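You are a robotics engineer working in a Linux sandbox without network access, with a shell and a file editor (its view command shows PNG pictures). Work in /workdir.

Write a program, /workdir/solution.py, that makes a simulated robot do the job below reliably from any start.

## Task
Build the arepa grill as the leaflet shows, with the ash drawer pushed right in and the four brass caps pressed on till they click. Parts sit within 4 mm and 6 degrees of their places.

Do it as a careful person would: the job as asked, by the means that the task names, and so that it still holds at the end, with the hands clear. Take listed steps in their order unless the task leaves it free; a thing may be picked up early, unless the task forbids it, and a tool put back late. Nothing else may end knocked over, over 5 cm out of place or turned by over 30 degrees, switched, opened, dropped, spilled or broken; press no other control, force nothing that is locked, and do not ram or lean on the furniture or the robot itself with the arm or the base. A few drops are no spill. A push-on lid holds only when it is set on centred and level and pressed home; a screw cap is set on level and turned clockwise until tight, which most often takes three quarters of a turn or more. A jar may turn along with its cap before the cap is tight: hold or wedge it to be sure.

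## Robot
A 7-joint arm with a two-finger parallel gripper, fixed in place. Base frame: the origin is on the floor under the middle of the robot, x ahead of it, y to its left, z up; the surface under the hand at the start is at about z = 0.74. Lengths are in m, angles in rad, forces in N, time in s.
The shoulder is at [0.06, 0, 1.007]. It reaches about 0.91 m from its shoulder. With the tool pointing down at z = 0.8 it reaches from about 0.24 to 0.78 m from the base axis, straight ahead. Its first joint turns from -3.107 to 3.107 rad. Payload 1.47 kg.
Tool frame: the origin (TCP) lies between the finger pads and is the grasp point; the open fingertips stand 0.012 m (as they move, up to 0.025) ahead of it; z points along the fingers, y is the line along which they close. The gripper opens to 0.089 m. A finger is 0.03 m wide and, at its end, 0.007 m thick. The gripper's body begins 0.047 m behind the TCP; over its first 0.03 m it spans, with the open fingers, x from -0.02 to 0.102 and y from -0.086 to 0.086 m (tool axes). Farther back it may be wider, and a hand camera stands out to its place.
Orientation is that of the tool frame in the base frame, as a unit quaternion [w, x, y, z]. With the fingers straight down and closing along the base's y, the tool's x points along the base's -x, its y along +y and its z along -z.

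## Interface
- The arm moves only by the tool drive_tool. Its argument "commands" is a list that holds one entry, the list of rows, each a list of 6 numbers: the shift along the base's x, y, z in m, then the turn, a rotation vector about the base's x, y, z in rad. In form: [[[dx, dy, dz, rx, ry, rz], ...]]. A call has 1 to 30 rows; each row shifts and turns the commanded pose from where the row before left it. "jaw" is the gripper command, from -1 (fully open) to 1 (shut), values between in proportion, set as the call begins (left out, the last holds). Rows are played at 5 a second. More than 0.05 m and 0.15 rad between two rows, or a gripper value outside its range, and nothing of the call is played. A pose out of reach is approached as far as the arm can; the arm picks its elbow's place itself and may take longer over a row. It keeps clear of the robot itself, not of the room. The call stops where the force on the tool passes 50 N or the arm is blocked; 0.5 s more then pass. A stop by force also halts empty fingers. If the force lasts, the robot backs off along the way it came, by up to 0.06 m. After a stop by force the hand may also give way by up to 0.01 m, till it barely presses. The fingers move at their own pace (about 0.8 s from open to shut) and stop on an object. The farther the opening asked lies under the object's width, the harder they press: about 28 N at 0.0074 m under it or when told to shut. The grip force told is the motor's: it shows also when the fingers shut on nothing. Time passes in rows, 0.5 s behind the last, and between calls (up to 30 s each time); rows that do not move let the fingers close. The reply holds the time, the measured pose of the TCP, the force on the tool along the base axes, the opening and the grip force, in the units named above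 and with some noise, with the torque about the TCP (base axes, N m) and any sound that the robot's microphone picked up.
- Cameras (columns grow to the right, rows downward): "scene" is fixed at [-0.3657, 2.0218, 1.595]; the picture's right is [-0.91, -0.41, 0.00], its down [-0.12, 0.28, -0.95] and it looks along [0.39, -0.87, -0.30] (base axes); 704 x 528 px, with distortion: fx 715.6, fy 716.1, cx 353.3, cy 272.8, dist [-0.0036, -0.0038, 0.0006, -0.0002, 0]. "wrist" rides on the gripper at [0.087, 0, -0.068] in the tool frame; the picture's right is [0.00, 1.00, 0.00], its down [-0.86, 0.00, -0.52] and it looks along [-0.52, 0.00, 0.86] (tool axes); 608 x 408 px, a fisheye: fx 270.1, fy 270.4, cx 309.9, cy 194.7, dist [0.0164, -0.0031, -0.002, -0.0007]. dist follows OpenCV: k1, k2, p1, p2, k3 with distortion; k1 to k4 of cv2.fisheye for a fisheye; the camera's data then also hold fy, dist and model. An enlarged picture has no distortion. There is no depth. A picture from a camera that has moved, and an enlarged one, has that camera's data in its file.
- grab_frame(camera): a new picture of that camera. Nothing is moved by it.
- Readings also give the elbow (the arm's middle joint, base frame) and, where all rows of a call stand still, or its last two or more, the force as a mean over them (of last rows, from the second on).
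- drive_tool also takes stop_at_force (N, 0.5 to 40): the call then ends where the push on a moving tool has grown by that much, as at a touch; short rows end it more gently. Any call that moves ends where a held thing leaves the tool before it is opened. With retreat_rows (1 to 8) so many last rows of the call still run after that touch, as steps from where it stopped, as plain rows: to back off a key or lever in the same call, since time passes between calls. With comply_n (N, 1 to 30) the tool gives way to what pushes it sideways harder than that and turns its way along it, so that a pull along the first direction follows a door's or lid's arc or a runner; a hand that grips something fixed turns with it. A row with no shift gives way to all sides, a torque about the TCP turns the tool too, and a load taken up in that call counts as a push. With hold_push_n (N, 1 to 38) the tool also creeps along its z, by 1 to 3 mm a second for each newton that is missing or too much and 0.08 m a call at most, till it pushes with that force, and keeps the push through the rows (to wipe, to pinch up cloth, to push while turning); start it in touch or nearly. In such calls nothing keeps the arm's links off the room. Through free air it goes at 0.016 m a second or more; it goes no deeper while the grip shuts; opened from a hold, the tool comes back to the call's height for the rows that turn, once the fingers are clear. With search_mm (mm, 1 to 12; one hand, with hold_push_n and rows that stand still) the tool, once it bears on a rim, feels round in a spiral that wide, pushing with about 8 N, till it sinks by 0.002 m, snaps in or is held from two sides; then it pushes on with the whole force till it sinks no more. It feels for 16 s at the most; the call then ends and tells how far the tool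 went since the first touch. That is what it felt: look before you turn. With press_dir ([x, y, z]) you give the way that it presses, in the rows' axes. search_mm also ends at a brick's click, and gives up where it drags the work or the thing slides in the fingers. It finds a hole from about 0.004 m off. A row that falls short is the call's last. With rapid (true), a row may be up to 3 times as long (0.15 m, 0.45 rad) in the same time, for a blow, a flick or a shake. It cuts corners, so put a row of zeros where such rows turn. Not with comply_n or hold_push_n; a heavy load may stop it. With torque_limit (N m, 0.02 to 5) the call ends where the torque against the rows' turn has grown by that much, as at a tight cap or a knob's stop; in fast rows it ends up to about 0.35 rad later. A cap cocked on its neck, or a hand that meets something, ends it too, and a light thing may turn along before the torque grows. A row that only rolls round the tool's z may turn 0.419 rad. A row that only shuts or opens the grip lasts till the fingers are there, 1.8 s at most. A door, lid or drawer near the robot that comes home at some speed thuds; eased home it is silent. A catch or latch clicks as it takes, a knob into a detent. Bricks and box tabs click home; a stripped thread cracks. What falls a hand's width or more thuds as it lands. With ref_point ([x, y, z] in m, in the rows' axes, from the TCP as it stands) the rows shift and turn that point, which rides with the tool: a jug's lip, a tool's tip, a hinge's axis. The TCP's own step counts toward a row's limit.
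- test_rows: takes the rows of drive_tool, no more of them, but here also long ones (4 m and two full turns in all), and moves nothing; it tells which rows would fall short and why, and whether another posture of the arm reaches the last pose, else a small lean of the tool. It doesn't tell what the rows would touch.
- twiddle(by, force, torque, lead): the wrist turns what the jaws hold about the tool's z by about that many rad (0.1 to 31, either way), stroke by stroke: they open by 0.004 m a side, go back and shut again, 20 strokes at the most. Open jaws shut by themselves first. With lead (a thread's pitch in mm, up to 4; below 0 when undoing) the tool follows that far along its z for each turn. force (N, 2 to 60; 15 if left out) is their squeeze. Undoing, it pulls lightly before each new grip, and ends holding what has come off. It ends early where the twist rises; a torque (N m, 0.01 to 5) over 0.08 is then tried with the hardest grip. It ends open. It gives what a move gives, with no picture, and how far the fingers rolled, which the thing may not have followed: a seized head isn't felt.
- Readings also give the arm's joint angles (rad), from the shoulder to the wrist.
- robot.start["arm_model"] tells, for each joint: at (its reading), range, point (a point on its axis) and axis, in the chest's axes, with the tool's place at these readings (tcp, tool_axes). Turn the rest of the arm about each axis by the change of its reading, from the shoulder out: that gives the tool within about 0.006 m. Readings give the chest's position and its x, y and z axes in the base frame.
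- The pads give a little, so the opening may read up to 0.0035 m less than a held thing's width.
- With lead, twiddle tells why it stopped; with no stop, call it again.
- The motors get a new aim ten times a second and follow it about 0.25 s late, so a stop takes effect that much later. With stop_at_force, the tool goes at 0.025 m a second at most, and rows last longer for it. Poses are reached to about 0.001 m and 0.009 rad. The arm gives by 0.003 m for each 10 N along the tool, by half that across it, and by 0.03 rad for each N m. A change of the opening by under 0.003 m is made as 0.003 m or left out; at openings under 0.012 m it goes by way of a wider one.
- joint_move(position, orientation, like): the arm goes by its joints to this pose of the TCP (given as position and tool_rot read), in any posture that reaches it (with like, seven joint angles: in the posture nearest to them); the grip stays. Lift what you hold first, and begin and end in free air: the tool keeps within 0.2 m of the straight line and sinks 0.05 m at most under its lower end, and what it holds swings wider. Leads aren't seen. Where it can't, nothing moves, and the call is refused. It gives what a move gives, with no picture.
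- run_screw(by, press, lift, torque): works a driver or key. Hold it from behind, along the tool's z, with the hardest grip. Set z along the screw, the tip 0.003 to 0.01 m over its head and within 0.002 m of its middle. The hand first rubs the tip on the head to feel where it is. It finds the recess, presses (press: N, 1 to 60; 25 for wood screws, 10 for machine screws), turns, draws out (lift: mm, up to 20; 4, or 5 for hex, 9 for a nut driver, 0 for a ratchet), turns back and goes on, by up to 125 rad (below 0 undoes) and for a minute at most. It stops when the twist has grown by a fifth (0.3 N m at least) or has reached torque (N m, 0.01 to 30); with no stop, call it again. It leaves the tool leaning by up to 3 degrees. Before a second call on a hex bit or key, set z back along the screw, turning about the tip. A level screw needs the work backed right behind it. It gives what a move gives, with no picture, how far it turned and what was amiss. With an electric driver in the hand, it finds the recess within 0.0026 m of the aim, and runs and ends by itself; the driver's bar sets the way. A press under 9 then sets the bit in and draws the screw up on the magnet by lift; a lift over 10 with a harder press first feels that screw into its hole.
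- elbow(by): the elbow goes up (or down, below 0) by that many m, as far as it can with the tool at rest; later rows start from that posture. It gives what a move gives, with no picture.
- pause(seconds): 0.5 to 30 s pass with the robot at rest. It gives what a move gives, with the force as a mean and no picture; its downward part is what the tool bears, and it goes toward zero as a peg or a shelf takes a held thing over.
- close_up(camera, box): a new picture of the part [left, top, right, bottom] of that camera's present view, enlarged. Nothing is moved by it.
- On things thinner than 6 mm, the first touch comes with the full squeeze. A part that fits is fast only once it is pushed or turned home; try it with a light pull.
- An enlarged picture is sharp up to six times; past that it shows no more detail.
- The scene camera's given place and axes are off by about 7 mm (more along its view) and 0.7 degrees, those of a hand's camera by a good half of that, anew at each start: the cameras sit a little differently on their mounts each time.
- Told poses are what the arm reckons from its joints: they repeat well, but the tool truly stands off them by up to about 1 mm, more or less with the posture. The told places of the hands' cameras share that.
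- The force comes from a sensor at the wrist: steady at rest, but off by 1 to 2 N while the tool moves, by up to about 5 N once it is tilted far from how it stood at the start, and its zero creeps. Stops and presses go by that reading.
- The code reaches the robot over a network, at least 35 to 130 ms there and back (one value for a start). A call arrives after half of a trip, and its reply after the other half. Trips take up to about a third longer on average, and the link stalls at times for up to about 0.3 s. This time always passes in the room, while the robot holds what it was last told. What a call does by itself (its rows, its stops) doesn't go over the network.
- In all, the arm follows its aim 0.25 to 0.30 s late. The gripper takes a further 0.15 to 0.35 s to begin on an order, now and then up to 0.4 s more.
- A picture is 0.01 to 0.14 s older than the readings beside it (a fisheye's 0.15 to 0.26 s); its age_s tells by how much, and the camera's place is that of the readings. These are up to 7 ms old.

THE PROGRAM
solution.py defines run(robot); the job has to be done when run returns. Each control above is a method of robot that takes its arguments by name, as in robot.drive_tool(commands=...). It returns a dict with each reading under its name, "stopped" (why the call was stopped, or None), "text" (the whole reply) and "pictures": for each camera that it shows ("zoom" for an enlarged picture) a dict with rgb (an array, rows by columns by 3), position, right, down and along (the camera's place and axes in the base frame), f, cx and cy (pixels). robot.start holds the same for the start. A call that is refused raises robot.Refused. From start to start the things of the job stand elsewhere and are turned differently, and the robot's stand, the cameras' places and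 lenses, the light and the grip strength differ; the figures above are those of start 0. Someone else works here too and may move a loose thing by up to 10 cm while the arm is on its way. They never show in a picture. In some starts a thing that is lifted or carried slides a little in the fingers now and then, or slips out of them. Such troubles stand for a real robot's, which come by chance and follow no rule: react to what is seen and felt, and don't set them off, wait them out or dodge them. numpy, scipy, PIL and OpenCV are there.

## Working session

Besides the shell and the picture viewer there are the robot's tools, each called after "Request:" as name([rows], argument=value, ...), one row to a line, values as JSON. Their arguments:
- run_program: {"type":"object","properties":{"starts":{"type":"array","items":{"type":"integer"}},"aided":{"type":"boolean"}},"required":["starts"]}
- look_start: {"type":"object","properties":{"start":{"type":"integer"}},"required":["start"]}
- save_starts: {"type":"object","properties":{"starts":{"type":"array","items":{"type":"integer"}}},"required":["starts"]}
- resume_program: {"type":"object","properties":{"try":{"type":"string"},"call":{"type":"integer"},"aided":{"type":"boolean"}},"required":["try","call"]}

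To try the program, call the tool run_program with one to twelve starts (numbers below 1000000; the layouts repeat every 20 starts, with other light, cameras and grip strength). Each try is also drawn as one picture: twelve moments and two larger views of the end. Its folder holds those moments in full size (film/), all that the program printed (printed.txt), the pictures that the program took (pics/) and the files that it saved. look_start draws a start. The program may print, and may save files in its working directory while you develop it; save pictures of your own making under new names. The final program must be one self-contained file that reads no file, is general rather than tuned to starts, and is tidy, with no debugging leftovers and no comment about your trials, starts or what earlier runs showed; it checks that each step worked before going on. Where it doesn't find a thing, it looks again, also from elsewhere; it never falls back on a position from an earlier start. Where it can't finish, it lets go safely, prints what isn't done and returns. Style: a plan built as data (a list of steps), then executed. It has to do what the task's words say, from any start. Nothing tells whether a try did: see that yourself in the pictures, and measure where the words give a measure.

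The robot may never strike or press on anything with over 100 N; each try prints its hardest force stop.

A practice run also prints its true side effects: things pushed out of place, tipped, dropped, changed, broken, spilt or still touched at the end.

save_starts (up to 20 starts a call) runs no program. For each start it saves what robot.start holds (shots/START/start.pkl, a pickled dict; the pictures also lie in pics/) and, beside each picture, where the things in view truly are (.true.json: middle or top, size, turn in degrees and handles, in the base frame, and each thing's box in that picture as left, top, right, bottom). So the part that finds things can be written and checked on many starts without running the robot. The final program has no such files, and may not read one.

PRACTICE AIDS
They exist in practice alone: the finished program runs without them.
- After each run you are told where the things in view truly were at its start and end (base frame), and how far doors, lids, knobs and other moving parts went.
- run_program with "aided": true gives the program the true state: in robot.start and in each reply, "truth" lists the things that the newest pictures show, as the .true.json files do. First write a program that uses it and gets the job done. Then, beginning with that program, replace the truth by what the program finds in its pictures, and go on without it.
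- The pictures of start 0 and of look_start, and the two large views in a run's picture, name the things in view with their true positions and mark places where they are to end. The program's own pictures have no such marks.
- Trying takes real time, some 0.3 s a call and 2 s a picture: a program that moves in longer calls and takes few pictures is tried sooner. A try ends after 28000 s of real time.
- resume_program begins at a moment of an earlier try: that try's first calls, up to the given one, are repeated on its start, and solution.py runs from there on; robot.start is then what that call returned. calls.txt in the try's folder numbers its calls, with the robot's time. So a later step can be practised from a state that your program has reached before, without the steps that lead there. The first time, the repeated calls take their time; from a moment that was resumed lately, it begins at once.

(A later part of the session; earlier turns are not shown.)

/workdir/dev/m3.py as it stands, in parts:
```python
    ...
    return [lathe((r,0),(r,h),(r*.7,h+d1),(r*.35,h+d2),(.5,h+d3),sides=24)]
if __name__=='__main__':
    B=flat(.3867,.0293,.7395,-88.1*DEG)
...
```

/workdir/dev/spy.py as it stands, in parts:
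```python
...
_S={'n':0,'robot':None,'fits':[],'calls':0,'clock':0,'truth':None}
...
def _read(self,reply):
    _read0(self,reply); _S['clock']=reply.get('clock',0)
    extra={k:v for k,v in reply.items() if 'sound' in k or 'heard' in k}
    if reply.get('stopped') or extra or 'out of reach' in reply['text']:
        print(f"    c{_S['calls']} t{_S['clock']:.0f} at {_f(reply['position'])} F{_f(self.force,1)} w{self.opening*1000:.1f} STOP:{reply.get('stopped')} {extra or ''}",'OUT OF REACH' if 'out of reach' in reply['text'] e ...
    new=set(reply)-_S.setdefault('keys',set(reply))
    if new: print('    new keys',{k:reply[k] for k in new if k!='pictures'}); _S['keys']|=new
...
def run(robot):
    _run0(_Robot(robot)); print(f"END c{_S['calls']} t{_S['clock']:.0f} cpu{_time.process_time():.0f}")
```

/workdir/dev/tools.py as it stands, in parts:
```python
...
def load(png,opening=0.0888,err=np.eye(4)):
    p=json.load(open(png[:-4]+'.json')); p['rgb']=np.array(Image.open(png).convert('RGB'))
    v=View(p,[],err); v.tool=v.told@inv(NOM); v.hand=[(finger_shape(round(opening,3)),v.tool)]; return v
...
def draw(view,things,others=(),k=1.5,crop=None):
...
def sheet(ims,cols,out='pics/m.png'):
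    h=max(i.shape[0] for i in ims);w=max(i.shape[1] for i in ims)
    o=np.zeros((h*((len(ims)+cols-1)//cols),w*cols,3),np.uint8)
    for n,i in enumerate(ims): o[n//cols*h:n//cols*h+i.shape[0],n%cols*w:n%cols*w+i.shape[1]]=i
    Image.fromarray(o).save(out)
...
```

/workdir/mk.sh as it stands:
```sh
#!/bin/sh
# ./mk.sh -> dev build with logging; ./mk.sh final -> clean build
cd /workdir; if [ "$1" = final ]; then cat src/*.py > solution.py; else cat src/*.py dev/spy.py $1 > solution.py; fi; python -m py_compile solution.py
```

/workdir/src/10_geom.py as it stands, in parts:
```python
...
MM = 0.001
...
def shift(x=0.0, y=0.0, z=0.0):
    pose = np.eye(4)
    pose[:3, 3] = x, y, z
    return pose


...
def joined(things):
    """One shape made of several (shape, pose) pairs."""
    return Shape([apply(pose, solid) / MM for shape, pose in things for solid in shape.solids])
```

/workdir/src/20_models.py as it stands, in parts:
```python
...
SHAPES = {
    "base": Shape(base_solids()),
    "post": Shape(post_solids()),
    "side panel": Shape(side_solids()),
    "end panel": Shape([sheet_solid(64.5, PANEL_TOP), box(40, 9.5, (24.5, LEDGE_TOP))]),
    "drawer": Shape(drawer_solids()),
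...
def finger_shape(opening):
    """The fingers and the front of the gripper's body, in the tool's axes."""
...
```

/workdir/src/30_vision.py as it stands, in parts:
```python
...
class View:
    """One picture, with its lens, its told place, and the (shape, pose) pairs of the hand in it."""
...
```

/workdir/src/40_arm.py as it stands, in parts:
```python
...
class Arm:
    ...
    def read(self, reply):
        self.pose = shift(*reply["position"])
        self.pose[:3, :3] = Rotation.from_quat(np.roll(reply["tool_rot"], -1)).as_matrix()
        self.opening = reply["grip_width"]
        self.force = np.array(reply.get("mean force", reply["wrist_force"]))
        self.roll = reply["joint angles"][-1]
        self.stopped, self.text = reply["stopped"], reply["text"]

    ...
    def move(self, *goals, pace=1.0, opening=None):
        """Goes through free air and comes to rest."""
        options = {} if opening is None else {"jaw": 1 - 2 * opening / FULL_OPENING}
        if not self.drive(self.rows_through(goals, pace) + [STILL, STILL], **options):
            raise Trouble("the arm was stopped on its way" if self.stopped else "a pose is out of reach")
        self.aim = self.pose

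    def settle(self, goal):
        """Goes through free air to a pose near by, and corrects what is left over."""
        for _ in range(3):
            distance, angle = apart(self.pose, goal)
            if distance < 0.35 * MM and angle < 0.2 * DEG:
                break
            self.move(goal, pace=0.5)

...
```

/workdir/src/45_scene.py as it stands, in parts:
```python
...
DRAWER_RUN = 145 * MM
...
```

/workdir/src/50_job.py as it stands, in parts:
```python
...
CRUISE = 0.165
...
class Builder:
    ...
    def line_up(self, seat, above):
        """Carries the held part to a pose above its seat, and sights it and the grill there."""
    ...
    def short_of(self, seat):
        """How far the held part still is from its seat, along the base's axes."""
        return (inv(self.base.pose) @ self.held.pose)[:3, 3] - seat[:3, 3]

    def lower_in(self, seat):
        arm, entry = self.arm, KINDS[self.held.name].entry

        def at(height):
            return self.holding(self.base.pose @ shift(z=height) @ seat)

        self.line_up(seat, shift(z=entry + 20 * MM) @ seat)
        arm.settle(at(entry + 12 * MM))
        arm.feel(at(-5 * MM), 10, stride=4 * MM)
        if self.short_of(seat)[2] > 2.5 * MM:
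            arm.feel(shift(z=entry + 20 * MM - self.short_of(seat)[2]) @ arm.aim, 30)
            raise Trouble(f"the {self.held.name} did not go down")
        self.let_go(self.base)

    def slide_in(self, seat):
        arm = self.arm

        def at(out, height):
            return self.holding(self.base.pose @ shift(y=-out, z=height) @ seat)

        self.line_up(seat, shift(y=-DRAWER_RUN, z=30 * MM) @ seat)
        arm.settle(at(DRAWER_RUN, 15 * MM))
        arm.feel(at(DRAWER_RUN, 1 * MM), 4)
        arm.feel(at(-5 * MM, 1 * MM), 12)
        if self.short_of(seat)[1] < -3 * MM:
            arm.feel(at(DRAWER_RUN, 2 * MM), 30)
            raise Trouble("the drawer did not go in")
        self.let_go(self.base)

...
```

```bash
cd /workdir; sed 's/STOP:stopped in row \([0-9]*\): the force on the tool changed.*/touch r\1/' runs/010_start4/printed.txt | cut -c1-170 | head -100; ls runs/010_start4 | head -5; sed -n 1,30p runs/010_start4/texts.txt | cut -c1-250
```

```text
== unfolding the arm c0 t0 cpu1
    new keys {'mean force': [-0.18, -0.09, 0.12], "joints allow a turn about the tool's z of": [0.873, -6.283]}
== finding the parts c2 t5 cpu1
    c23 t48 at [573.1 -20.6 775.0] F[0.1 -0.5 0.8] w0.0 touch r19
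    new keys {'stopped in row 19': "the force on the tool changed by as much as was asked; the commanded pose now lies on the row's line, as far along as the tool got"}
  s1 c27 rack sup 0.68/1004 d[-0.8 -2.3 0.0][0.0 0.0 -0.3]
  s2 c29 holder sup 0.51/1059 d[-7.0 1.4 0.0][0.0 0.0 -0.0]
  s3 c31 grate sup 0.74/1403 d[-8.6 -1.7 0.0][0.0 0.0 0.2] vs truth [-1.7 1.0 -2.0] yaw 0.1 tilt 0
== base c31 t70 cpu12
  height 0.7385 mount [-0.6 -1.7 -5.6]
  take cap [420.0 -57.5 738.5] cost 0.0 lean 0 strain 0 stretch 0.289 roll 21
  s4 c34 cap sup 0.64/154 d[-1.6 -1.5 0.0][0.0 0.0 5.0]
    c42 t95 at [330.2 -270.2 765.4] F[0.1 -0.1 0.4] w27.6 touch r7
    new keys {'stopped in row 7': "the force on the tool changed by as much as was asked; the commanded pose now lies on the row's line, as far along as the tool got"}
  let go at [231.7 -260.7 -1.1] F[0.1 -0.1 0.4] w27.6
  take cap [360.0 -92.5 738.5] cost 0.0 lean 0 strain 0 stretch 0.238 roll -17
  s5 c46 cap sup 0.67/154 d[-3.1 -0.7 0.0][0.0 0.0 2.5]
    c53 t117 at [330.6 89.6 766.8] F[0.1 -0.2 -0.1] w27.6 touch r7
  let go at [-126.9 -234.0 0.3] F[0.1 -0.2 -0.1] w27.6
  take cap [357.5 -187.5 738.5] cost 0.0 lean 0 strain 0 stretch 0.276 roll -2
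  s6 c57 cap sup 0.71/173 d[-4.6 -1.1 0.0][0.0 0.0 1.1]
    c65 t140 at [430.0 -210.1 766.6] F[0.0 -0.1 -0.3] w27.6 touch r7
  let go at [179.2 -156.7 0.1] F[0.0 -0.1 -0.3] w27.6
  drag 19 from [573.2 -20.0] -86 to [513.2 -35.0] -61
  s7 c70 base sup 0.55/643 d[0.1 0.1 0.0][0.0 0.0 0.1] vs truth [-1.6 -0.0 2.5] yaw 0.3 tilt 0
  s8 c82 base sup 0.75/762 d[-1.4 -1.4 0.0][0.0 0.0 -0.1] vs truth [-3.2 1.1 2.5] yaw 0.2 tilt 0
== post 1 of 4 c82 t176 cpu18
  take post [383.4 177.4 750.5] cost 0.0 lean 0 strain 0 stretch 0.307 roll 29
  s9 c85 post sup 0.89/535 d[-0.5 -0.3 0.2][-0.0 0.4 0.1] vs truth [-1.6 -0.8 -0.8] yaw -0.0 tilt 0
  s10 c93 post (held) sup 0.82/236 d[1.3 0.5 -1.3][0.4 0.0 0.3] vs truth [-0.9 -0.0 -1.1] yaw -0.2 tilt 1
  s11 c93 base sup 0.79/322 d[2.2 0.5 0.0][0.0 0.0 0.0] vs truth [-1.8 -0.6 2.5] yaw 0.2 tilt 0
    c97 t204 at [524.2 92.1 855.0] F[1.7 -0.1 0.6] w22.1 touch r10
    new keys {'stopped in row 10': "the force on the tool changed by as much as was asked; the commanded pose now lies on the row's line, as far along as the tool got"}
  let go at [-104.9 70.9 14.8] F[1.7 -0.1 0.6] w22.1
  s12 c100 post sup 0.92/543 d[0.2 0.0 0.9][0.1 0.4 0.2] vs truth [-1.1 -0.8 -0.1] yaw 0.4 tilt 0
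== post 2 of 4 c100 t208 cpu20
  take post [383.5 231.4 750.5] cost 0.0 lean 0 strain 0 stretch 0.335 roll 36
  s13 c102 post sup 0.88/564 d[-0.2 -0.7 0.1][-0.1 0.4 0.1] vs truth [-1.3 -1.2 -0.9] yaw -0.0 tilt 0
  s14 c110 post (held) sup 0.82/215 d[0.4 0.1 0.2][0.1 -0.2 0.3] vs truth [-1.2 -0.3 -0.2] yaw 0.1 tilt 0
  s15 c110 base sup 0.60/486 d[-1.3 0.4 0.0][0.0 0.0 -0.2] vs truth [-1.8 1.0 2.5] yaw 0.1 tilt 0
    c114 t232 at [625.0 -91.2 857.3] F[0.9 -0.4 0.3] w22.1 touch r10
  let go at [105.0 70.3 15.6] F[0.9 -0.4 0.3] w22.1
  s16 c117 post sup 0.91/540 d[0.6 -0.3 1.5][-0.2 0.4 0.5] vs truth [-1.4 0.3 0.5] yaw -0.4 tilt 0
== post 3 of 4 c117 t236 cpu21
  take post [383.6 285.4 750.5] cost 0.0 lean 0 strain 0 stretch 0.368 roll 42
  s17 c119 post sup 0.89/565 d[-0.2 -0.8 0.3][-0.0 0.3 -0.0] vs truth [-1.2 -1.4 -0.7] yaw -0.1 tilt 0
  s18 c127 post (held) sup 0.82/237 d[1.0 0.6 -0.8][0.5 0.1 0.4] vs truth [-1.4 0.1 -0.7] yaw -0.2 tilt 1
  s19 c127 base sup 0.85/203 d[0.7 -0.8 0.0][0.0 0.0 0.2] vs truth [-2.0 0.5 2.5] yaw 0.3 tilt 0
    c131 t261 at [401.1 27.3 854.9] F[-0.2 0.0 0.5] w22.1 touch r10
  let go at [-105.3 -69.6 14.2] F[-0.2 0.0 0.5] w22.1
  s20 c134 post sup 0.92/515 d[-0.4 -0.2 0.5][0.1 0.5 0.3] vs truth [-2.1 -0.5 -0.5] yaw 0.6 tilt 0
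== post 4 of 4 c134 t265 cpu22
  take post [383.7 339.4 750.5] cost 0.0 lean 0 strain 0 stretch 0.404 roll -44
  s21 c136 post sup 0.88/559 d[-0.2 -0.0 0.9][-0.2 0.2 0.2] vs truth [-1.3 -0.4 -0.1] yaw 0.1 tilt 0
  s22 c144 post (held) sup 0.81/235 d[1.2 0.4 -0.3][-0.4 -0.5 0.3] vs truth [-1.3 0.0 -0.9] yaw 0.1 tilt 0
  s23 c144 base sup 0.81/467 d[-0.4 -0.3 0.0][0.0 0.0 -0.2] vs truth [-2.0 0.7 2.5] yaw 0.1 tilt 0
    c148 t292 at [501.5 -156.9 856.1] F[-0.9 0.0 0.0] w22.1 touch r10
  let go at [105.3 -69.4 14.9] F[-0.9 0.0 0.0] w22.1
  s24 c151 post sup 0.89/538 d[-0.2 -0.2 0.5][-0.4 -0.2 0.1] vs truth [-1.7 0.0 -0.5] yaw 0.2 tilt 0
== side panel 1 of 2 c151 t295 cpu23
  take side panel [587.6 264.1 748.5] cost 0.0 lean 0 strain 0 stretch 0.519 roll -63
  s25 c154 side panel sup 0.81/150 d[0.9 -0.9 0.2][-1.0 0.3 0.2] vs truth [-1.4 0.2 -1.3] yaw 0.1 tilt 1
  s26 c162 side panel (held) sup 0.76/91 d[0.4 0.1 -0.9][-0.4 0.7 0.0] vs truth [-0.8 -0.3 -1.7] yaw -0.0 tilt 0
  s27 c162 base sup 0.82/483 d[0.3 -0.2 0.0][0.0 0.0 0.1] vs truth [-2.0 0.2 2.5] yaw 0.2 tilt 0
    c166 t329 at [575.2 0.9 858.0] F[0.3 -0.5 -2.6] w2.9 touch r29
    new keys {'stopped in row 29': "the force on the tool changed by as much as was asked; the commanded pose now lies on the row's line, as far along as the tool got"}
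  let go at [0.6 70.4 33.7] F[0.3 -0.5 -2.6] w2.9
  s28 c169 side panel sup 0.85/142 d[-0.6 0.1 0.1][-0.1 0.2 -0.1] vs truth [-1.3 -0.2 -1.4] yaw 0.1 tilt 0
== side panel 2 of 2 c169 t332 cpu24
  take side panel [637.6 264.0 748.5] cost 0.0 lean 0 strain 0 stretch 0.564 roll -65
  s29 c171 side panel sup 0.85/155 d[1.3 -0.8 0.2][-0.9 0.2 0.2] vs truth [-1.4 0.4 -1.3] yaw 0.1 tilt 1
  s30 c179 side panel (held) sup 0.73/106 d[0.5 0.5 -0.4][-0.2 -0.1 0.0] vs truth [-1.1 0.4 -1.4] yaw 0.5 tilt 0
  s31 c179 base sup 0.78/589 d[-1.0 0.1 0.0][0.0 0.0 -0.1] vs truth [-2.4 1.0 2.5] yaw 0.1 tilt 0
    c183 t365 at [451.3 -64.7 859.0] F[0.0 0.0 -3.6] w2.9 touch r29
  let go at [0.4 -69.8 34.2] F[0.0 0.0 -3.6] w2.9
  s32 c186 side panel sup 0.85/142 d[-0.1 0.2 -0.0][-0.2 0.0 0.3] vs truth [-1.8 0.2 -1.5] yaw 0.5 tilt 0
== end panel 1 of 2 c186 t368 cpu24
  take end panel [481.6 264.3 748.5] cost 0.0 lean 0 strain 0 stretch 0.428 roll -58
  s33 c188 end panel sup 0.90/188 d[-0.4 3.3 0.3][1.6 -0.6 0.2] vs truth [-1.5 -1.6 -1.3] yaw 0.1 tilt 1
  s34 c196 end panel (held) sup 0.90/104 d[1.0 0.6 -0.0][0.4 -0.4 0.0] vs truth [-1.3 -0.3 -2.3] yaw 0.5 tilt 1
  s35 c196 base sup 0.70/561 d[0.7 0.3 0.0][0.0 0.0 0.1] vs truth [-1.6 0.6 2.5] yaw 0.3 tilt 0
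    c200 t398 at [463.0 60.1 858.6] F[-0.4 0.0 -2.4] w2.9 touch r29
  let go at [-104.8 0.4 33.4] F[-0.4 0.0 -2.4] w2.9
  s36 c203 end panel sup 0.84/186 d[-0.9 -0.2 0.2][-0.1 -0.2 0.2] vs truth [-3.1 -0.5 -1.3] yaw 0.5 tilt 0
== end panel 2 of 2 c203 t401 cpu25
  take end panel [531.6 264.2 748.5] cost 0.0 lean 0 strain 0 stretch 0.471 roll -61
  s37 c205 end panel sup 0.88/190 d[0.7 -1.3 0.4][-0.9 0.2 0.2] vs truth [-1.9 -0.0 -1.1] yaw 0.1 tilt 1
  s38 c213 end panel (held) sup 0.91/99 d[-0.2 0.2 -1.9][-0.2 -0.3 -0.0] vs truth [-1.6 0.2 0.5] yaw 0.4 tilt 1
  s39 c213 base sup 0.65/548 d[-1.0 0.2 0.0][0.0 0.0 0.2] vs truth [-2.1 1.5 2.5] yaw 0.4 tilt 0
    c217 t429 at [563.0 -124.0 859.6] F[0.7 -0.7 -2.4] w2.9 touch r29
  let go at [105.1 -0.2 36.3] F[0.7 -0.7 -2.4] w2.9
  s40 c220 end panel sup 0.92/186 d[-0.5 -0.1 -0.1][0.3 -0.2 -0.2] vs truth [-2.6 0.5 -1.6] yaw 0.2 tilt 0
== drawer 1 of 1 c220 t432 cpu26
  take drawer [679.3 -444.1 738.5] cost 1.2 lean 20 strain 0 stretch 0.632 roll -9
  s41 c222 drawer sup 0.66/351 d[0.4 0.2 0.0][0.0 0.0 -0.1] vs truth [0.5 0.3 -1.7] yaw 0.1 tilt 0
    c230 t453 at [536.7 -444.3 771.8] F[0.7 0.5 -2.5] w2.9 touch r7
  let go at [397.9 -103.5 1.0] F[0.7 0.5 -2.5] w2.9
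  take drawer [610.0 -430.0 738.5] cost 0.6 lean 18 strain 0 stretch 0.548 roll -115
  s42 c236 drawer sup 0.61/420 d[-3.0 3.6 0.0][0.0 0.0 -0.0] vs truth [0.9 0.0 -1.7] yaw 0.2 tilt 0
  s43 c245 drawer (held) sup 0.76/193 d[1.6 0.2 -2.6][-0.1 -0.9 0.3] vs truth [-2.7 0.9 -0.7] yaw 0.2 tilt 0
calls.txt
film
film.png
pics
printed.txt
--1 drive_tool {}
clock: 1.2
position: [0.2796, -0.2351, 1.0901]
tool_rot: [0.001, 0.0, 1.0, 0.001]
wrist_force: [0.0, -0.3, -0.2]
mean force: [-0.18, -0.09, 0.12]
wrist_torque: [0.04, 0.0, 0.0]
grip_width: 0.0888
finger_force: 0.1
joint angles: [-0.806, -0.527, -0.01, 2.176, -0.002, 1.492, 2.325]
elbow: [-0.0111, 0.0729, 1.2869]
joints allow a turn about the tool's z of: [0.873, -6.283]
chest position: [-0.0, -0.0001, 1.0071]
chest axes: [[1.0, 0.0, 0.0], [0.0, 1.0, 0.0], [0.0, 0.0, 1.0]]
--2 joint_move {'position': [0.45, -0.2351, 1.1099999999999999], 'orientation': [6.123233995736766e-17, 1.0, 0.0, 0.0], 'like': [-0.5424908263483454, 0, 0, 1.5, 0, 1.5, -0.5424908263483452]}
clock: 5.2
position: [0.4502, -0.2353, 1.11]
tool_rot: [-0.002, 1.0, -0.001, 0.001]
wrist_force: [0.3, 0.0, -0.1]
wrist_torque: [0.01, 0.04, 0.0]
grip_width: 0.0888
finger_force: 0.0
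joint angles: [-0.489, -0.066, -0.054, 1.705, 0.0, 1.504, -0.541]
elbow: [0.0879, -0.0179, 1.303]
chest position: [-0.0, -0.0001, 1.0071]
chest axes: [[1.0, 0.0, 0.0], [0.0, 1.0, 0.0], [0.0, 0.0, 1.0]]
--3 drive_tool {'jaw': -1.0}
clock: 8.0
position: [0.5195, -0.4399, 1.11]
tool_rot: [0.002, 0.964, 0.002, 0.265]
```

View /workdir/runs/010_start4/film.png

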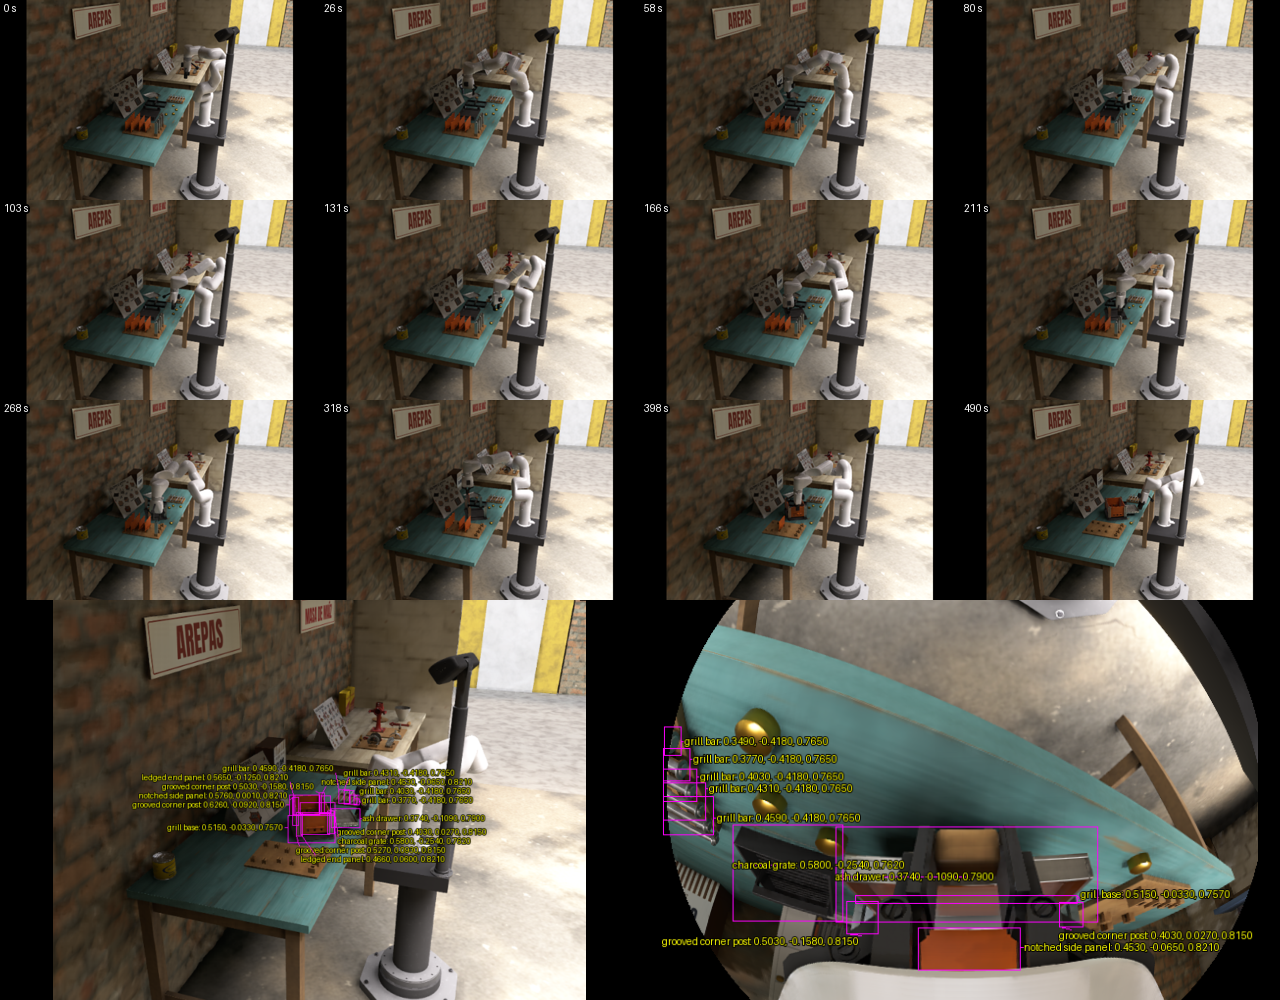

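```bash
cd /workdir && python - <<'E'
s=open('src/50_job.py').read()
s=s.replace('''        self.line_up(seat, shift(y=-DRAWER_RUN, z=30 * MM) @ seat)
        arm.settle(at(DRAWER_RUN, 15 * MM))''','''        self.line_up(seat, shift(y=-60 * MM, z=CRUISE) @ seat)
        arm.move(at(DRAWER_RUN + 20 * MM, CRUISE), at(DRAWER_RUN + 20 * MM, 30 * MM), pace=0.7)
        arm.settle(at(DRAWER_RUN, 15 * MM))''')
s=s.replace("if self.short_of(seat)[2] > 2.5 * MM:","if self.short_of(seat)[2] > 4 * MM:")
open('src/50_job.py','w').write(s)
s=open('dev/spy.py').read()
s=s.replace('''STOP:{reply.get('stopped')} {extra or ''}"''','''{'touch' if 'as much as was asked' in (reply.get('stopped') or '') else reply.get('stopped')} {extra or ''}"''')
s=s.replace("new=set(reply)-_S.setdefault('keys',set(reply))","new={k for k in set(reply)-_S.setdefault('keys',set(reply)) if not k.startswith(('stopped in','mean','joints all'))}")
s=s.replace('''print(f"END c''','''print("\\n"*40+f"END c''')
open('dev/spy.py','w').write(s)
E
./mk.sh
```

```text
(no output)
```

Request:
run_program(starts=[4,13,2], aided=true)

```text
start 4: the program ran to its end; ended at 539 s after 266 calls; force stops 0; side effects: ag drawer is still touched; picture: runs/011_start4/film.png
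truly, at the start (base frame, m): grill base middle [0.575, -0.02, 0.757], turned -86.0 degrees; grooved corner post middle [0.385, 0.34, 0.813], turned -90.0 degrees; grooved corner post middle [0.385, 0.286, 0.813], turned -90.0 degrees; grooved corner post middle [0.385, 0.232, 0.813], turned -90.0 degrees; grooved corner post middle [0.385, 0.178, 0.813], turned -90.0 degrees; notched side panel middle [0.639, 0.265, 0.797], turned -90.0 degrees; ledged end panel middle [0.534, 0.265, 0.797], turned -90.0 degrees; notched side panel middle [0.589, 0.265, 0.797], turned -90.0 degrees; ledged end panel middle [0.481, 0.265, 0.797], turned -90.0 degrees; ash drawer middle [0.679, -0.445, 0.749], turned -123.0 degrees; charcoal grate middle [0.58, -0.254, 0.762], turned 4.0 degrees; grill bar middle [0.349, -0.418, 0.765], turned 0.0 degrees; grill bar middle [0.377, -0.418, 0.765], turned 0.0 degrees; grill bar middle [0.403, -0.418, 0.765], turned 0.0 degrees; grill bar middle [0.431, -0.418, 0.765], turned 0.0 degrees; grill bar middle [0.459, -0.418, 0.765], turned 0.0 degrees
truly, at the end (base frame, m): grill base middle [0.454, -0.035, 0.757], turned -53.0 degrees; grooved corner post middle [0.461, -0.161, 0.815], turned 127.0 degrees; grooved corner post middle [0.335, 0.007, 0.815], turned -53.0 degrees; grooved corner post middle [0.573, -0.076, 0.815], turned -143.0 degrees; grooved corner post middle [0.447, 0.091, 0.815], turned -53.0 degrees; notched side panel middle [0.398, -0.076, 0.821], turned 127.0 degrees; ledged end panel middle [0.517, -0.118, 0.821], turned -143.0 degrees; notched side panel middle [0.51, 0.008, 0.821], turned 127.0 degrees; ledged end panel middle [0.391, 0.049, 0.821], turned -143.0 degrees; ash drawer middle [0.326, -0.132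, 0.766], turned -53.0 degrees; charcoal grate middle [0.58, -0.254, 0.762], turned 4.0 degrees; grill bar middle [0.349, -0.418, 0.765], turned 0.0 degrees; grill bar middle [0.377, -0.418, 0.765], turned 0.0 degrees; grill bar middle [0.403, -0.418, 0.765], turned 0.0 degrees; grill bar middle [0.431, -0.418, 0.765], turned 0.0 degrees; grill bar middle [0.459, -0.418, 0.765], turned 0.0 degrees
9 0.2][1.6 -0.4 -0.0] vs truth [-1.0 -2.3 -1.4] yaw -0.2 tilt 1
  s36 c209 end panel (held) sup 0.91/101 d[2.1 0.2 -2.7][0.2 0.7 0.1] vs truth [-0.3 -0.2 0.6] yaw -0.3 tilt 1
  s37 c209 base sup 0.77/558 d[0.2 -0.9 0.0][0.0 0.0 0.1] vs truth [-0.9 0.1 2.4] yaw -0.1 tilt 0
    c213 t431 at [388.5 47.7 858.5] F[-0.2 0.0 -3.1] w2.9 touch  
  let go at [-104.6 0.8 36.1] F[-0.2 0.0 -3.1] w2.9
  s38 c216 end panel sup 0.91/185 d[-0.9 -0.3 0.0][0.0 -0.5 -0.2] vs truth [-1.9 -1.1 -1.6] yaw -0.3 tilt 0
== end panel 2 of 2 c216 t435 cpu27
  take end panel [531.7 264.0 748.4] cost 0.0 lean 0 strain 0 stretch 0.471 roll -61
  s39 c218 end panel sup 0.89/189 d[0.2 -2.2 0.3][-1.0 0.1 -0.0] vs truth [-0.9 -0.7 -1.3] yaw -0.2 tilt 1
  s40 c226 end panel (held) sup 0.88/93 d[0.1 0.0 -0.7][-0.2 -1.2 0.2] vs truth [-1.1 0.2 1.2] yaw -0.3 tilt 0
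  s41 c226 base sup 0.68/571 d[-1.2 0.9 0.0][0.0 0.0 0.1] vs truth [-1.1 1.4 2.4] yaw 0.0 tilt 0
    c230 t462 at [515.5 -118.4 861.7] F[-0.3 -1.6 -1.5] w2.9 touch  
  let go at [105.5 -1.3 37.3] F[-0.3 -1.6 -1.5] w2.9
  s42 c233 end panel sup 0.91/188 d[-0.7 -0.5 0.2][0.2 -0.4 -0.2] vs truth [-1.2 -0.6 -1.4] yaw -0.2 tilt 0
== drawer 1 of 1 c233 t465 cpu28
  take drawer [679.0 -443.8 738.4] cost 1.2 lean 20 strain 0 stretch 0.624 roll 3
  s43 c235 drawer sup 0.79/354 d[4.3 0.7 0.0][0.0 0.0 -0.0] vs truth [-1.5 -2.9 -1.8] yaw -0.1 tilt 0
    c243 t486 at [412.1 -537.8 771.9] F[-0.5 0.4 -1.6] w2.9 touch  
  let go at [422.9 -397.2 1.0] F[-0.5 0.4 -1.6] w2.9
  take drawer [390.0 -610.0 738.4] cost 0.6 lean 18 strain 0 stretch 0.552 roll 111
  s44 c249 drawer sup 0.41/415 d[2.5 4.0 0.0][0.0 0.0 -0.3] vs truth [3.1 -1.8 -1.8] yaw -0.3 tilt 0
drawer 1 of 1: the drawer is not where it was
== drawer 1 of 1 c249 t500 cpu28
  take drawer [390.0 -610.0 738.4] cost 0.6 lean 18 strain 0 stretch 0.552 roll 111
  s45 c251 drawer sup 0.47/417 d[2.0 5.6 0.0][0.0 0.0 -0.3] vs truth [4.7 -1.3 -1.8] yaw -0.4 tilt 0
  s46 c259 drawer (held) sup 0.67/206 d[6.2 0.5 -1.8][-0.4 -0.7 -0.2] vs truth [-0.5 1.4 -0.8] yaw 0.4 tilt 0
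  s47 c259 base sup 0.66/443 d[1.4 0.2 0.0][0.0 0.0 -0.3] vs truth [-0.0 0.4 2.4] yaw -0.2 tilt 0
    c265 t533 at [381.9 -88.0 782.0] F[-1.2 -1.9 -1.3] w30.0 touch  
drawer 1 of 1: the drawer did not go in
Not done: drawer 1 of 1, grate 1 of 1, bar 1 of 6, bar 2 of 6, bar 3 of 6, bar 4 of 6, bar 5 of 6, bar 6 of 6, cap 1 of 4, cap 2 of 4, cap 3 of 4, cap 4 of 4, withdrawing








































END c266 t539 cpu29

start 13: the program ran to its end; ended at 235 s after 103 calls; force stops 0; side effects: none; picture: runs/011_start13/film.png
truly, at the start (base frame, m): grill base middle [0.66, -0.035, 0.757], turned 167.0 degrees; grooved corner post middle [0.535, 0.34, 0.813], turned -90.0 degrees; grooved corner post middle [0.535, 0.286, 0.813], turned -90.0 degrees; grooved corner post middle [0.535, 0.232, 0.813], turned -90.0 degrees; grooved corner post middle [0.535, 0.178, 0.813], turned -90.0 degrees; notched side panel middle [0.789, 0.265, 0.797], turned -90.0 degrees; ledged end panel middle [0.684, 0.265, 0.797], turned -90.0 degrees; notched side panel middle [0.739, 0.265, 0.797], turned -90.0 degrees; ledged end panel middle [0.631, 0.265, 0.797], turned -90.0 degrees; ash drawer middle [0.777, -0.49, 0.749], turned 123.0 degrees; charcoal grate middle [0.727, -0.242, 0.762], turned -1.0 degrees; grill bar middle [0.499, -0.418, 0.765], turned 0.0 degrees; grill bar middle [0.527, -0.418, 0.765], turned 0.0 degrees; grill bar middle [0.553, -0.418, 0.765], turned 0.0 degrees; grill bar middle [0.581, -0.418, 0.765], turned 0.0 degrees; grill bar middle [0.609, -0.418, 0.765], turned 0.0 degrees
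truly, at the end (base frame, m): grill base middle [0.644, -0.01, 0.757], turned -160.0 degrees; grooved corner post middle [0.535, 0.34, 0.813], turned -90.0 degrees; grooved corner post middle [0.535, 0.286, 0.813], turned -90.0 degrees; grooved corner post middle [0.535, 0.232, 0.813], turned -90.0 degrees; grooved corner post middle [0.535, 0.178, 0.813], turned -90.0 degrees; notched side panel middle [0.789, 0.265, 0.797], turned -90.0 degrees; ledged end panel middle [0.684, 0.265, 0.797], turned -90.0 degrees; notched side panel middle [0.739, 0.265, 0.797], turned -90.0 degrees; ledged end panel middle [0.631, 0.265, 0.797], turned -90.0 degrees; ash drawer middle [0.777, -0.49, 0.749], turned 123.0 degrees; charcoal grate middle [0.57, 0.471, 0.762], turned 179.0 degrees; grill bar middle [0.499, -0.418, 0.765], turned 0.0 degrees; grill bar middle [0.527, -0.418, 0.765], turned 0.0 degrees; grill bar middle [0.553, -0.418, 0.765], turned 0.0 degrees; grill bar middle [0.581, -0.418, 0.765], turned 0.0 degrees; grill bar middle [0.609, -0.418, 0.765], turned 0.0 degrees
== unfolding the arm c0 t0 cpu1
== finding the parts c2 t6 cpu1
    c23 t48 at [660.1 -34.9 776.6] F[-0.2 0.3 0.0] w0.0 touch  
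  s1 c27 rack sup 0.66/1018 d[-0.7 -0.6 0.0][0.0 0.0 0.0]
  s2 c29 holder sup 0.37/1033 d[3.0 -1.0 0.0][0.0 0.0 0.1]
finding the parts: the holder is not where it was
== finding the parts c29 t68 cpu12
    c50 t112 at [658.4 -34.3 776.5] F[-0.1 0.4 0.7] w0.0 touch  
  s3 c54 rack sup 0.64/1049 d[-0.6 -0.7 0.0][0.0 0.0 0.1]
  s4 c56 holder sup 0.43/1033 d[2.7 0.6 0.0][0.0 0.0 0.0]
  s5 c58 grate sup 0.79/1426 d[0.0 -0.9 0.0][0.0 0.0 0.1] vs truth [0.1 -0.0 -0.5] yaw -0.1 tilt 0
== base c58 t132 cpu22
  height 0.7400 mount [3.0 -0.8 -1.2]
  take grate [727.1 -242.0 740.0] cost 0.7 lean 20 strain 0 stretch 0.610 roll 77
  s6 c61 grate sup 0.72/1566 d[0.1 0.3 0.0][0.0 0.0 0.0] vs truth [0.2 0.3 -0.5] yaw -0.1 tilt 0
    c70 t161 at [569.6 461.9 785.7] F[-1.0 0.5 -3.6] w12.0 touch  
  let go at [199.9 -472.2 0.2] F[-1.0 0.5 -3.6] w12.0
  take cap [482.5 -102.5 740.0] cost 0.0 lean 0 strain 0 stretch 0.359 roll 16
  s7 c75 cap sup 0.79/154 d[-2.7 0.7 0.0][0.0 0.0 2.4]
    c83 t188 at [470.9 -249.8 766.9] F[-0.3 1.0 0.7] w27.5 touch  
  let go at [135.5 252.1 -1.1] F[-0.3 1.0 0.7] w27.5
  drag 25 from [659.2 -34.3] 167 to [604.2 -24.3] -113
  s8 c88 base sup 0.79/607 d[-0.2 -0.1 0.0][0.0 0.0 -0.0] vs truth [-0.6 0.8 4.0] yaw 0.1 tilt 0
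    c95 t214 at [663.8 -63.0 786.7] F[0.1 0.7 0.0] w0.0 stopped in row 9: the held thing left the tool; the commanded pose is now the measured one  
  s9 c100 base sup 0.15/762 d[1.7 -4.5 0.0][0.0 0.0 -0.0] vs truth [-40.2 -17.4 4.0] yaw 37.7 tilt 0
base: the base is not where it was
== base c100 t224 cpu27
  height 0.7400 mount [3.0 -0.8 -1.2]
  drag 9 from [608.6 -28.3] -122 to [608.6 -28.3] -112
  s10 c103 base sup 0.14/613 d[2.5 2.4 0.0][0.0 0.0 -4.4] vs truth [-34.7 -21.8 4.0] yaw 33.3 tilt 0
base: the base is not where it was
Not done: base, post 1 of 4, post 2 of 4, post 3 of 4, post 4 of 4, side panel 1 of 2, side panel 2 of 2, end panel 1 of 2, end panel 2 of 2, drawer 1 of 1, grate 1 of 1, bar 1 of 6, bar 2 of 6, bar 3 of 6, bar 4 of 6, bar 5 of 6, bar 6 of 6, cap 1 of 4, cap 2 of 4, cap 3 of 4, cap 4 of 4, withdrawing








































END c103 t235 cpu29

start 2: the program ran to its end; ended at 228 s after 98 calls; force stops 0; side effects: none; picture: runs/011_start2/film.png
truly, at the start (base frame, m): grill base middle [0.606, -0.088, 0.757], turned 91.0 degrees; grooved corner post middle [0.385, 0.29, 0.813], turned -90.0 degrees; grooved corner post middle [0.385, 0.236, 0.813], turned -90.0 degrees; grooved corner post middle [0.385, 0.182, 0.813], turned -90.0 degrees; grooved corner post middle [0.385, 0.128, 0.813], turned -90.0 degrees; notched side panel middle [0.639, 0.215, 0.797], turned -90.0 degrees; ledged end panel middle [0.534, 0.215, 0.797], turned -90.0 degrees; notched side panel middle [0.589, 0.215, 0.797], turned -90.0 degrees; ledged end panel middle [0.481, 0.215, 0.797], turned -90.0 degrees; ash drawer middle [0.67, -0.539, 0.749], turned -152.0 degrees; charcoal grate middle [0.584, -0.309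, 0.762], turned 1.0 degrees; grill bar middle [0.349, -0.468, 0.765], turned 0.0 degrees; grill bar middle [0.377, -0.468, 0.765], turned 0.0 degrees; grill bar middle [0.403, -0.468, 0.765], turned 0.0 degrees; grill bar middle [0.431, -0.468, 0.765], turned 0.0 degrees; grill bar middle [0.459, -0.468, 0.765], turned 0.0 degrees
truly, at the end (base frame, m): grill base middle [0.603, -0.115, 0.757], turned -36.0 degrees; grooved corner post middle [0.385, 0.29, 0.813], turned -90.0 degrees; grooved corner post middle [0.385, 0.236, 0.813], turned -90.0 degrees; grooved corner post middle [0.385, 0.182, 0.813], turned -90.0 degrees; grooved corner post middle [0.385, 0.128, 0.813], turned -90.0 degrees; notched side panel middle [0.639, 0.215, 0.797], turned -90.0 degrees; ledged end panel middle [0.534, 0.215, 0.797], turned -90.0 degrees; notched side panel middle [0.589, 0.215, 0.797], turned -90.0 degrees; ledged end panel middle [0.481, 0.215, 0.797], turned -90.0 degrees; ash drawer middle [0.67, -0.539, 0.749], turned -152.0 degrees; charcoal grate middle [0.582, -0.315, 0.762], turned -2.0 degrees; grill bar middle [0.349, -0.468, 0.765], turned 0.0 degrees; grill bar middle [0.377, -0.468, 0.765], turned 0.0 degrees; grill bar middle [0.403, -0.468, 0.765], turned 0.0 degrees; grill bar middle [0.431, -0.468, 0.765], turned 0.0 degrees; grill bar middle [0.459, -0.468, 0.765], turned 0.0 degrees
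== unfolding the arm c0 t0 cpu1
== finding the parts c2 t5 cpu1
    c23 t49 at [606.9 -87.6 776.5] F[-0.1 -0.1 1.2] w0.0 touch  
  s1 c27 rack sup 0.72/1016 d[-1.9 -1.9 0.0][0.0 0.0 -0.3]
  s2 c29 holder sup 0.41/1062 d[0.1 -1.4 0.0][0.0 0.0 0.4]
finding the parts: the holder is not where it was
== finding the parts c29 t69 cpu13
    c50 t113 at [606.8 -87.7 776.7] F[0.6 -0.1 0.5] w0.0 touch  
  s3 c54 rack sup 0.73/1023 d[-1.4 -1.4 0.0][0.0 0.0 -0.3]
  s4 c56 holder sup 0.42/1060 d[-0.0 2.8 0.0][0.0 0.0 0.3]
  s5 c58 grate sup 0.75/1413 d[-7.2 -1.0 0.0][0.0 0.0 0.1] vs truth [0.4 -0.1 -0.3] yaw -0.1 tilt 0
== base c58 t134 cpu22
  height 0.7402 mount [2.3 -2.3 -10.6]
  take cap [387.5 -140.0 740.2] cost 0.0 lean 0 strain 0 stretch 0.280 roll 7
  s6 c61 cap sup 0.95/173 d[-2.5 -0.2 0.0][0.0 0.0 0.4]
    c67 t154 at [409.5 -270.2 769.4] F[-0.2 0.5 1.1] w27.6 touch  
  let go at [-179.4 200.4 1.2] F[-0.2 0.5 1.1] w27.6
  drag 41 from [606.2 -87.0] 91 to [576.2 -72.0] -79
  s7 c72 base sup 0.85/646 d[0.2 -0.2 0.0][0.0 0.0 0.0] vs truth [0.4 1.2 4.2] yaw 0.2 tilt 0
    c82 t195 at [640.0 -60.3 827.7] F[0.5 0.1 0.2] w22.5 stopped in row 4: the held thing left the tool; the commanded pose is now the measured one  
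base: the arm was stopped on its way
== base c82 t195 cpu25
  height 0.7402 mount [2.3 -2.3 -10.6]
  take cap [317.5 -190.0 740.2] cost 0.0 lean 0 strain 0 stretch 0.244 roll -6
  s8 c85 cap sup 0.81/154 d[-3.6 -1.2 0.0][0.0 0.0 3.8]
    c93 t219 at [350.4 29.7 771.7] F[0.3 -0.2 0.1] w27.9 touch  
  let go at [-157.8 -196.5 3.5] F[0.3 -0.2 0.1] w27.9
  drag 10 from [578.6 -77.3] -76 to [563.6 -72.3] -76
  s9 c98 base sup 0.14/626 d[-0.6 -7.5 0.0][0.0 0.0 6.1] vs truth [-31.8 36.6 4.2] yaw -34.3 tilt 0
base: the base is not where it was
Not done: base, post 1 of 4, post 2 of 4, post 3 of 4, post 4 of 4, side panel 1 of 2, side panel 2 of 2, end panel 1 of 2, end panel 2 of 2, drawer 1 of 1, grate 1 of 1, bar 1 of 6, bar 2 of 6, bar 3 of 6, bar 4 of 6, bar 5 of 6, bar 6 of 6, cap 1 of 4, cap 2 of 4, cap 3 of 4, cap 4 of 4, withdrawing








































END c98 t228 cpu28
```

```bash
cd /workdir; ls -d runs/011*; sed -n '/== drawer/,$p' runs/011_start4/printed.txt | grep -v '^$' | cut -c1-150
```

```text
runs/011_start13
runs/011_start2
runs/011_start4
== drawer 1 of 1 c233 t465 cpu28
  take drawer [679.0 -443.8 738.4] cost 1.2 lean 20 strain 0 stretch 0.624 roll 3
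  s43 c235 drawer sup 0.79/354 d[4.3 0.7 0.0][0.0 0.0 -0.0] vs truth [-1.5 -2.9 -1.8] yaw -0.1 tilt 0
    c243 t486 at [412.1 -537.8 771.9] F[-0.5 0.4 -1.6] w2.9 touch  
  let go at [422.9 -397.2 1.0] F[-0.5 0.4 -1.6] w2.9
  take drawer [390.0 -610.0 738.4] cost 0.6 lean 18 strain 0 stretch 0.552 roll 111
  s44 c249 drawer sup 0.41/415 d[2.5 4.0 0.0][0.0 0.0 -0.3] vs truth [3.1 -1.8 -1.8] yaw -0.3 tilt 0
drawer 1 of 1: the drawer is not where it was
== drawer 1 of 1 c249 t500 cpu28
  take drawer [390.0 -610.0 738.4] cost 0.6 lean 18 strain 0 stretch 0.552 roll 111
  s45 c251 drawer sup 0.47/417 d[2.0 5.6 0.0][0.0 0.0 -0.3] vs truth [4.7 -1.3 -1.8] yaw -0.4 tilt 0
  s46 c259 drawer (held) sup 0.67/206 d[6.2 0.5 -1.8][-0.4 -0.7 -0.2] vs truth [-0.5 1.4 -0.8] yaw 0.4 tilt 0
  s47 c259 base sup 0.66/443 d[1.4 0.2 0.0][0.0 0.0 -0.3] vs truth [-0.0 0.4 2.4] yaw -0.2 tilt 0
    c265 t533 at [381.9 -88.0 782.0] F[-1.2 -1.9 -1.3] w30.0 touch  
drawer 1 of 1: the drawer did not go in
Not done: drawer 1 of 1, grate 1 of 1, bar 1 of 6, bar 2 of 6, bar 3 of 6, bar 4 of 6, bar 5 of 6, bar 6 of 6, cap 1 of 4, cap 2 of 4, cap 3 of 4, cap
END c266 t539 cpu29
```

```bash
cd /workdir && cat > dev/v.py <<'E'
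# python dev/v.py RUNDIR n n n -> overlays of recorded fits
exec(open('/workdir/dev/tools.py').read())
def rec(run,n):
    d=pickle.load(open(f'/workdir/runs/{run}/s{int(n):03d}.pkl','rb'))
    v=View(dict(rgb=d['rgb'],f=d['focal'][0],fy=d['focal'][1],cx=d['centre'][0],cy=d['centre'][1],position=d['told'][:3,3],right=d['told'][:3,0],down=d['told'][:3,1],along=d['told'][:3,2]),[(finger_shape(round(d['opening'],3)),d['tool'])],np.eye(4))
    v.fisheye=d['fisheye']; v.pose=d['pose']; d['view']=v
    d['shape']=joined([(SHAPES[n],p) for n,p in d['group']]); d['solids']=[(SHAPES[n],p) for n,p in d['others']]
    return d
if __name__=='__main__':
    ims=[]; run=None
    for a in sys.argv[1:]:
        if '_' in a: run=a; continue
        d=rec(run,a); im=draw(d['view'],[(d['shape'],d['after'])],d['solids'],k=1.0 if len(sys.argv)>5 else 1.3)
        cv2.putText(im,f"{run} {a} {d['name']}",(5,15),0,.5,(255,255,0),1); ims.append(im)
    sheet(ims,min(3,len(ims)))
E
python dev/v.py 011_start13 2 011_start2 2 011_start4 44 46 47 40
for s in 4 13 2; do ls -l --time-style=full-iso runs/011_start$s/state_* runs/011_start$s/film.png | awk '{print $7,$9}' | sed -n '1p;$p'; done
grep -A9 -E "^--(7[6-9]|80) " runs/011_start2/texts.txt | grep -E "^--|grip_w|torque|wrist_force|finger_f" | tr '\n' ' ' | sed 's/--/\n/g'; echo; grep -A9 -E "^--(9[1-5]) " runs/011_start13/texts.txt | grep -E "^--|grip_w|torque|wrist_force|finger_f" | tr '\n' ' ' | sed 's/--/\n/g'; echo; sed -n '/== base/,/== post/p' runs/011_start4/printed.txt | grep -E "drag|take|height"
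```

```text
00:00:00.000000000 runs/011_start4/film.png
19:28:19.182470281 runs/011_start4/state_0249.pkl
00:00:00.000000000 runs/011_start13/film.png
19:19:43.012851054 runs/011_start13/state_0100.pkl
00:00:00.000000000 runs/011_start2/film.png
19:18:59.436308610 runs/011_start2/state_0082.pkl

76 drive_tool {'stop_at_force': 8} wrist_force: [0.4, -0.1, 0.6] wrist_torque: [0.01, 0.06, 0.01] grip_width: 0.0264 finger_force: 0.1 
 
77 drive_tool {'jaw': 1.0} wrist_force: [-1.9, -0.5, 1.6] wrist_torque: [-0.26, 0.14, -0.1] grip_width: 0.0048 finger_force: 26.9 
 
78 drive_tool {'stop_at_force': 35} wrist_force: [-0.2, 1.6, -3.3] wrist_torque: [-0.08, 0.12, 0.98] grip_width: 0.0201 finger_force: 27.6 
 
79 drive_tool {'stop_at_force': 35} wrist_force: [4.1, 2.8, -4.7] wrist_torque: [0.14, -0.16, 1.45] grip_width: 0.0336 finger_force: 28.1 
 
80 drive_tool {'stop_at_force': 35} wrist_force: [2.5, -2.3, -0.1] wrist_torque: [0.04, 0.17, 1.35] grip_width: 0.0333 finger_force: 27.8 

91 drive_tool {} wrist_force: [0.1, 0.8, 0.1] wrist_torque: [-0.1, 0.01, -0.01] grip_width: 0.0255 finger_force: 0.0 
 
92 drive_tool {'stop_at_force': 8} wrist_force: [0.0, 0.2, 0.0] wrist_torque: [-0.02, 0.0, -0.01] grip_width: 0.0255 finger_force: 0.0 
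 
93 drive_tool {'jaw': 1.0} wrist_force: [0.1, 0.4, 0.5] wrist_torque: [-0.04, 0.06, -0.03] grip_width: 0.0047 finger_force: 26.8 
 
94 drive_tool {'stop_at_force': 35} wrist_force: [3.9, -2.3, -1.7] wrist_torque: [-0.08, -0.04, -0.99] grip_width: 0.0192 finger_force: 27.5 
 
95 drive_tool {'stop_at_force': 35} wrist_force: [0.1, 0.7, 0.0] wrist_torque: [-0.1, 0.02, -0.01] grip_width: 0.0 finger_force: 22.7 
  height 0.7384 mount [-0.4 -1.9 -5.5]
  take cap [420.0 -55.0 738.4] cost 0.0 lean 0 strain 0 stretch 0.288 roll 21
  take cap [357.5 -187.5 738.4] cost 0.0 lean 0 strain 0 stretch 0.276 roll -2
  take cap [360.0 -90.0 738.4] cost 0.0 lean 0 strain 0 stretch 0.237 roll -17
  drag 27 from [573.2 -19.8] -86 to [473.2 -29.8] -46
  drag 12 from [473.2 -27.9] -49 to [448.2 -37.9] -54
```

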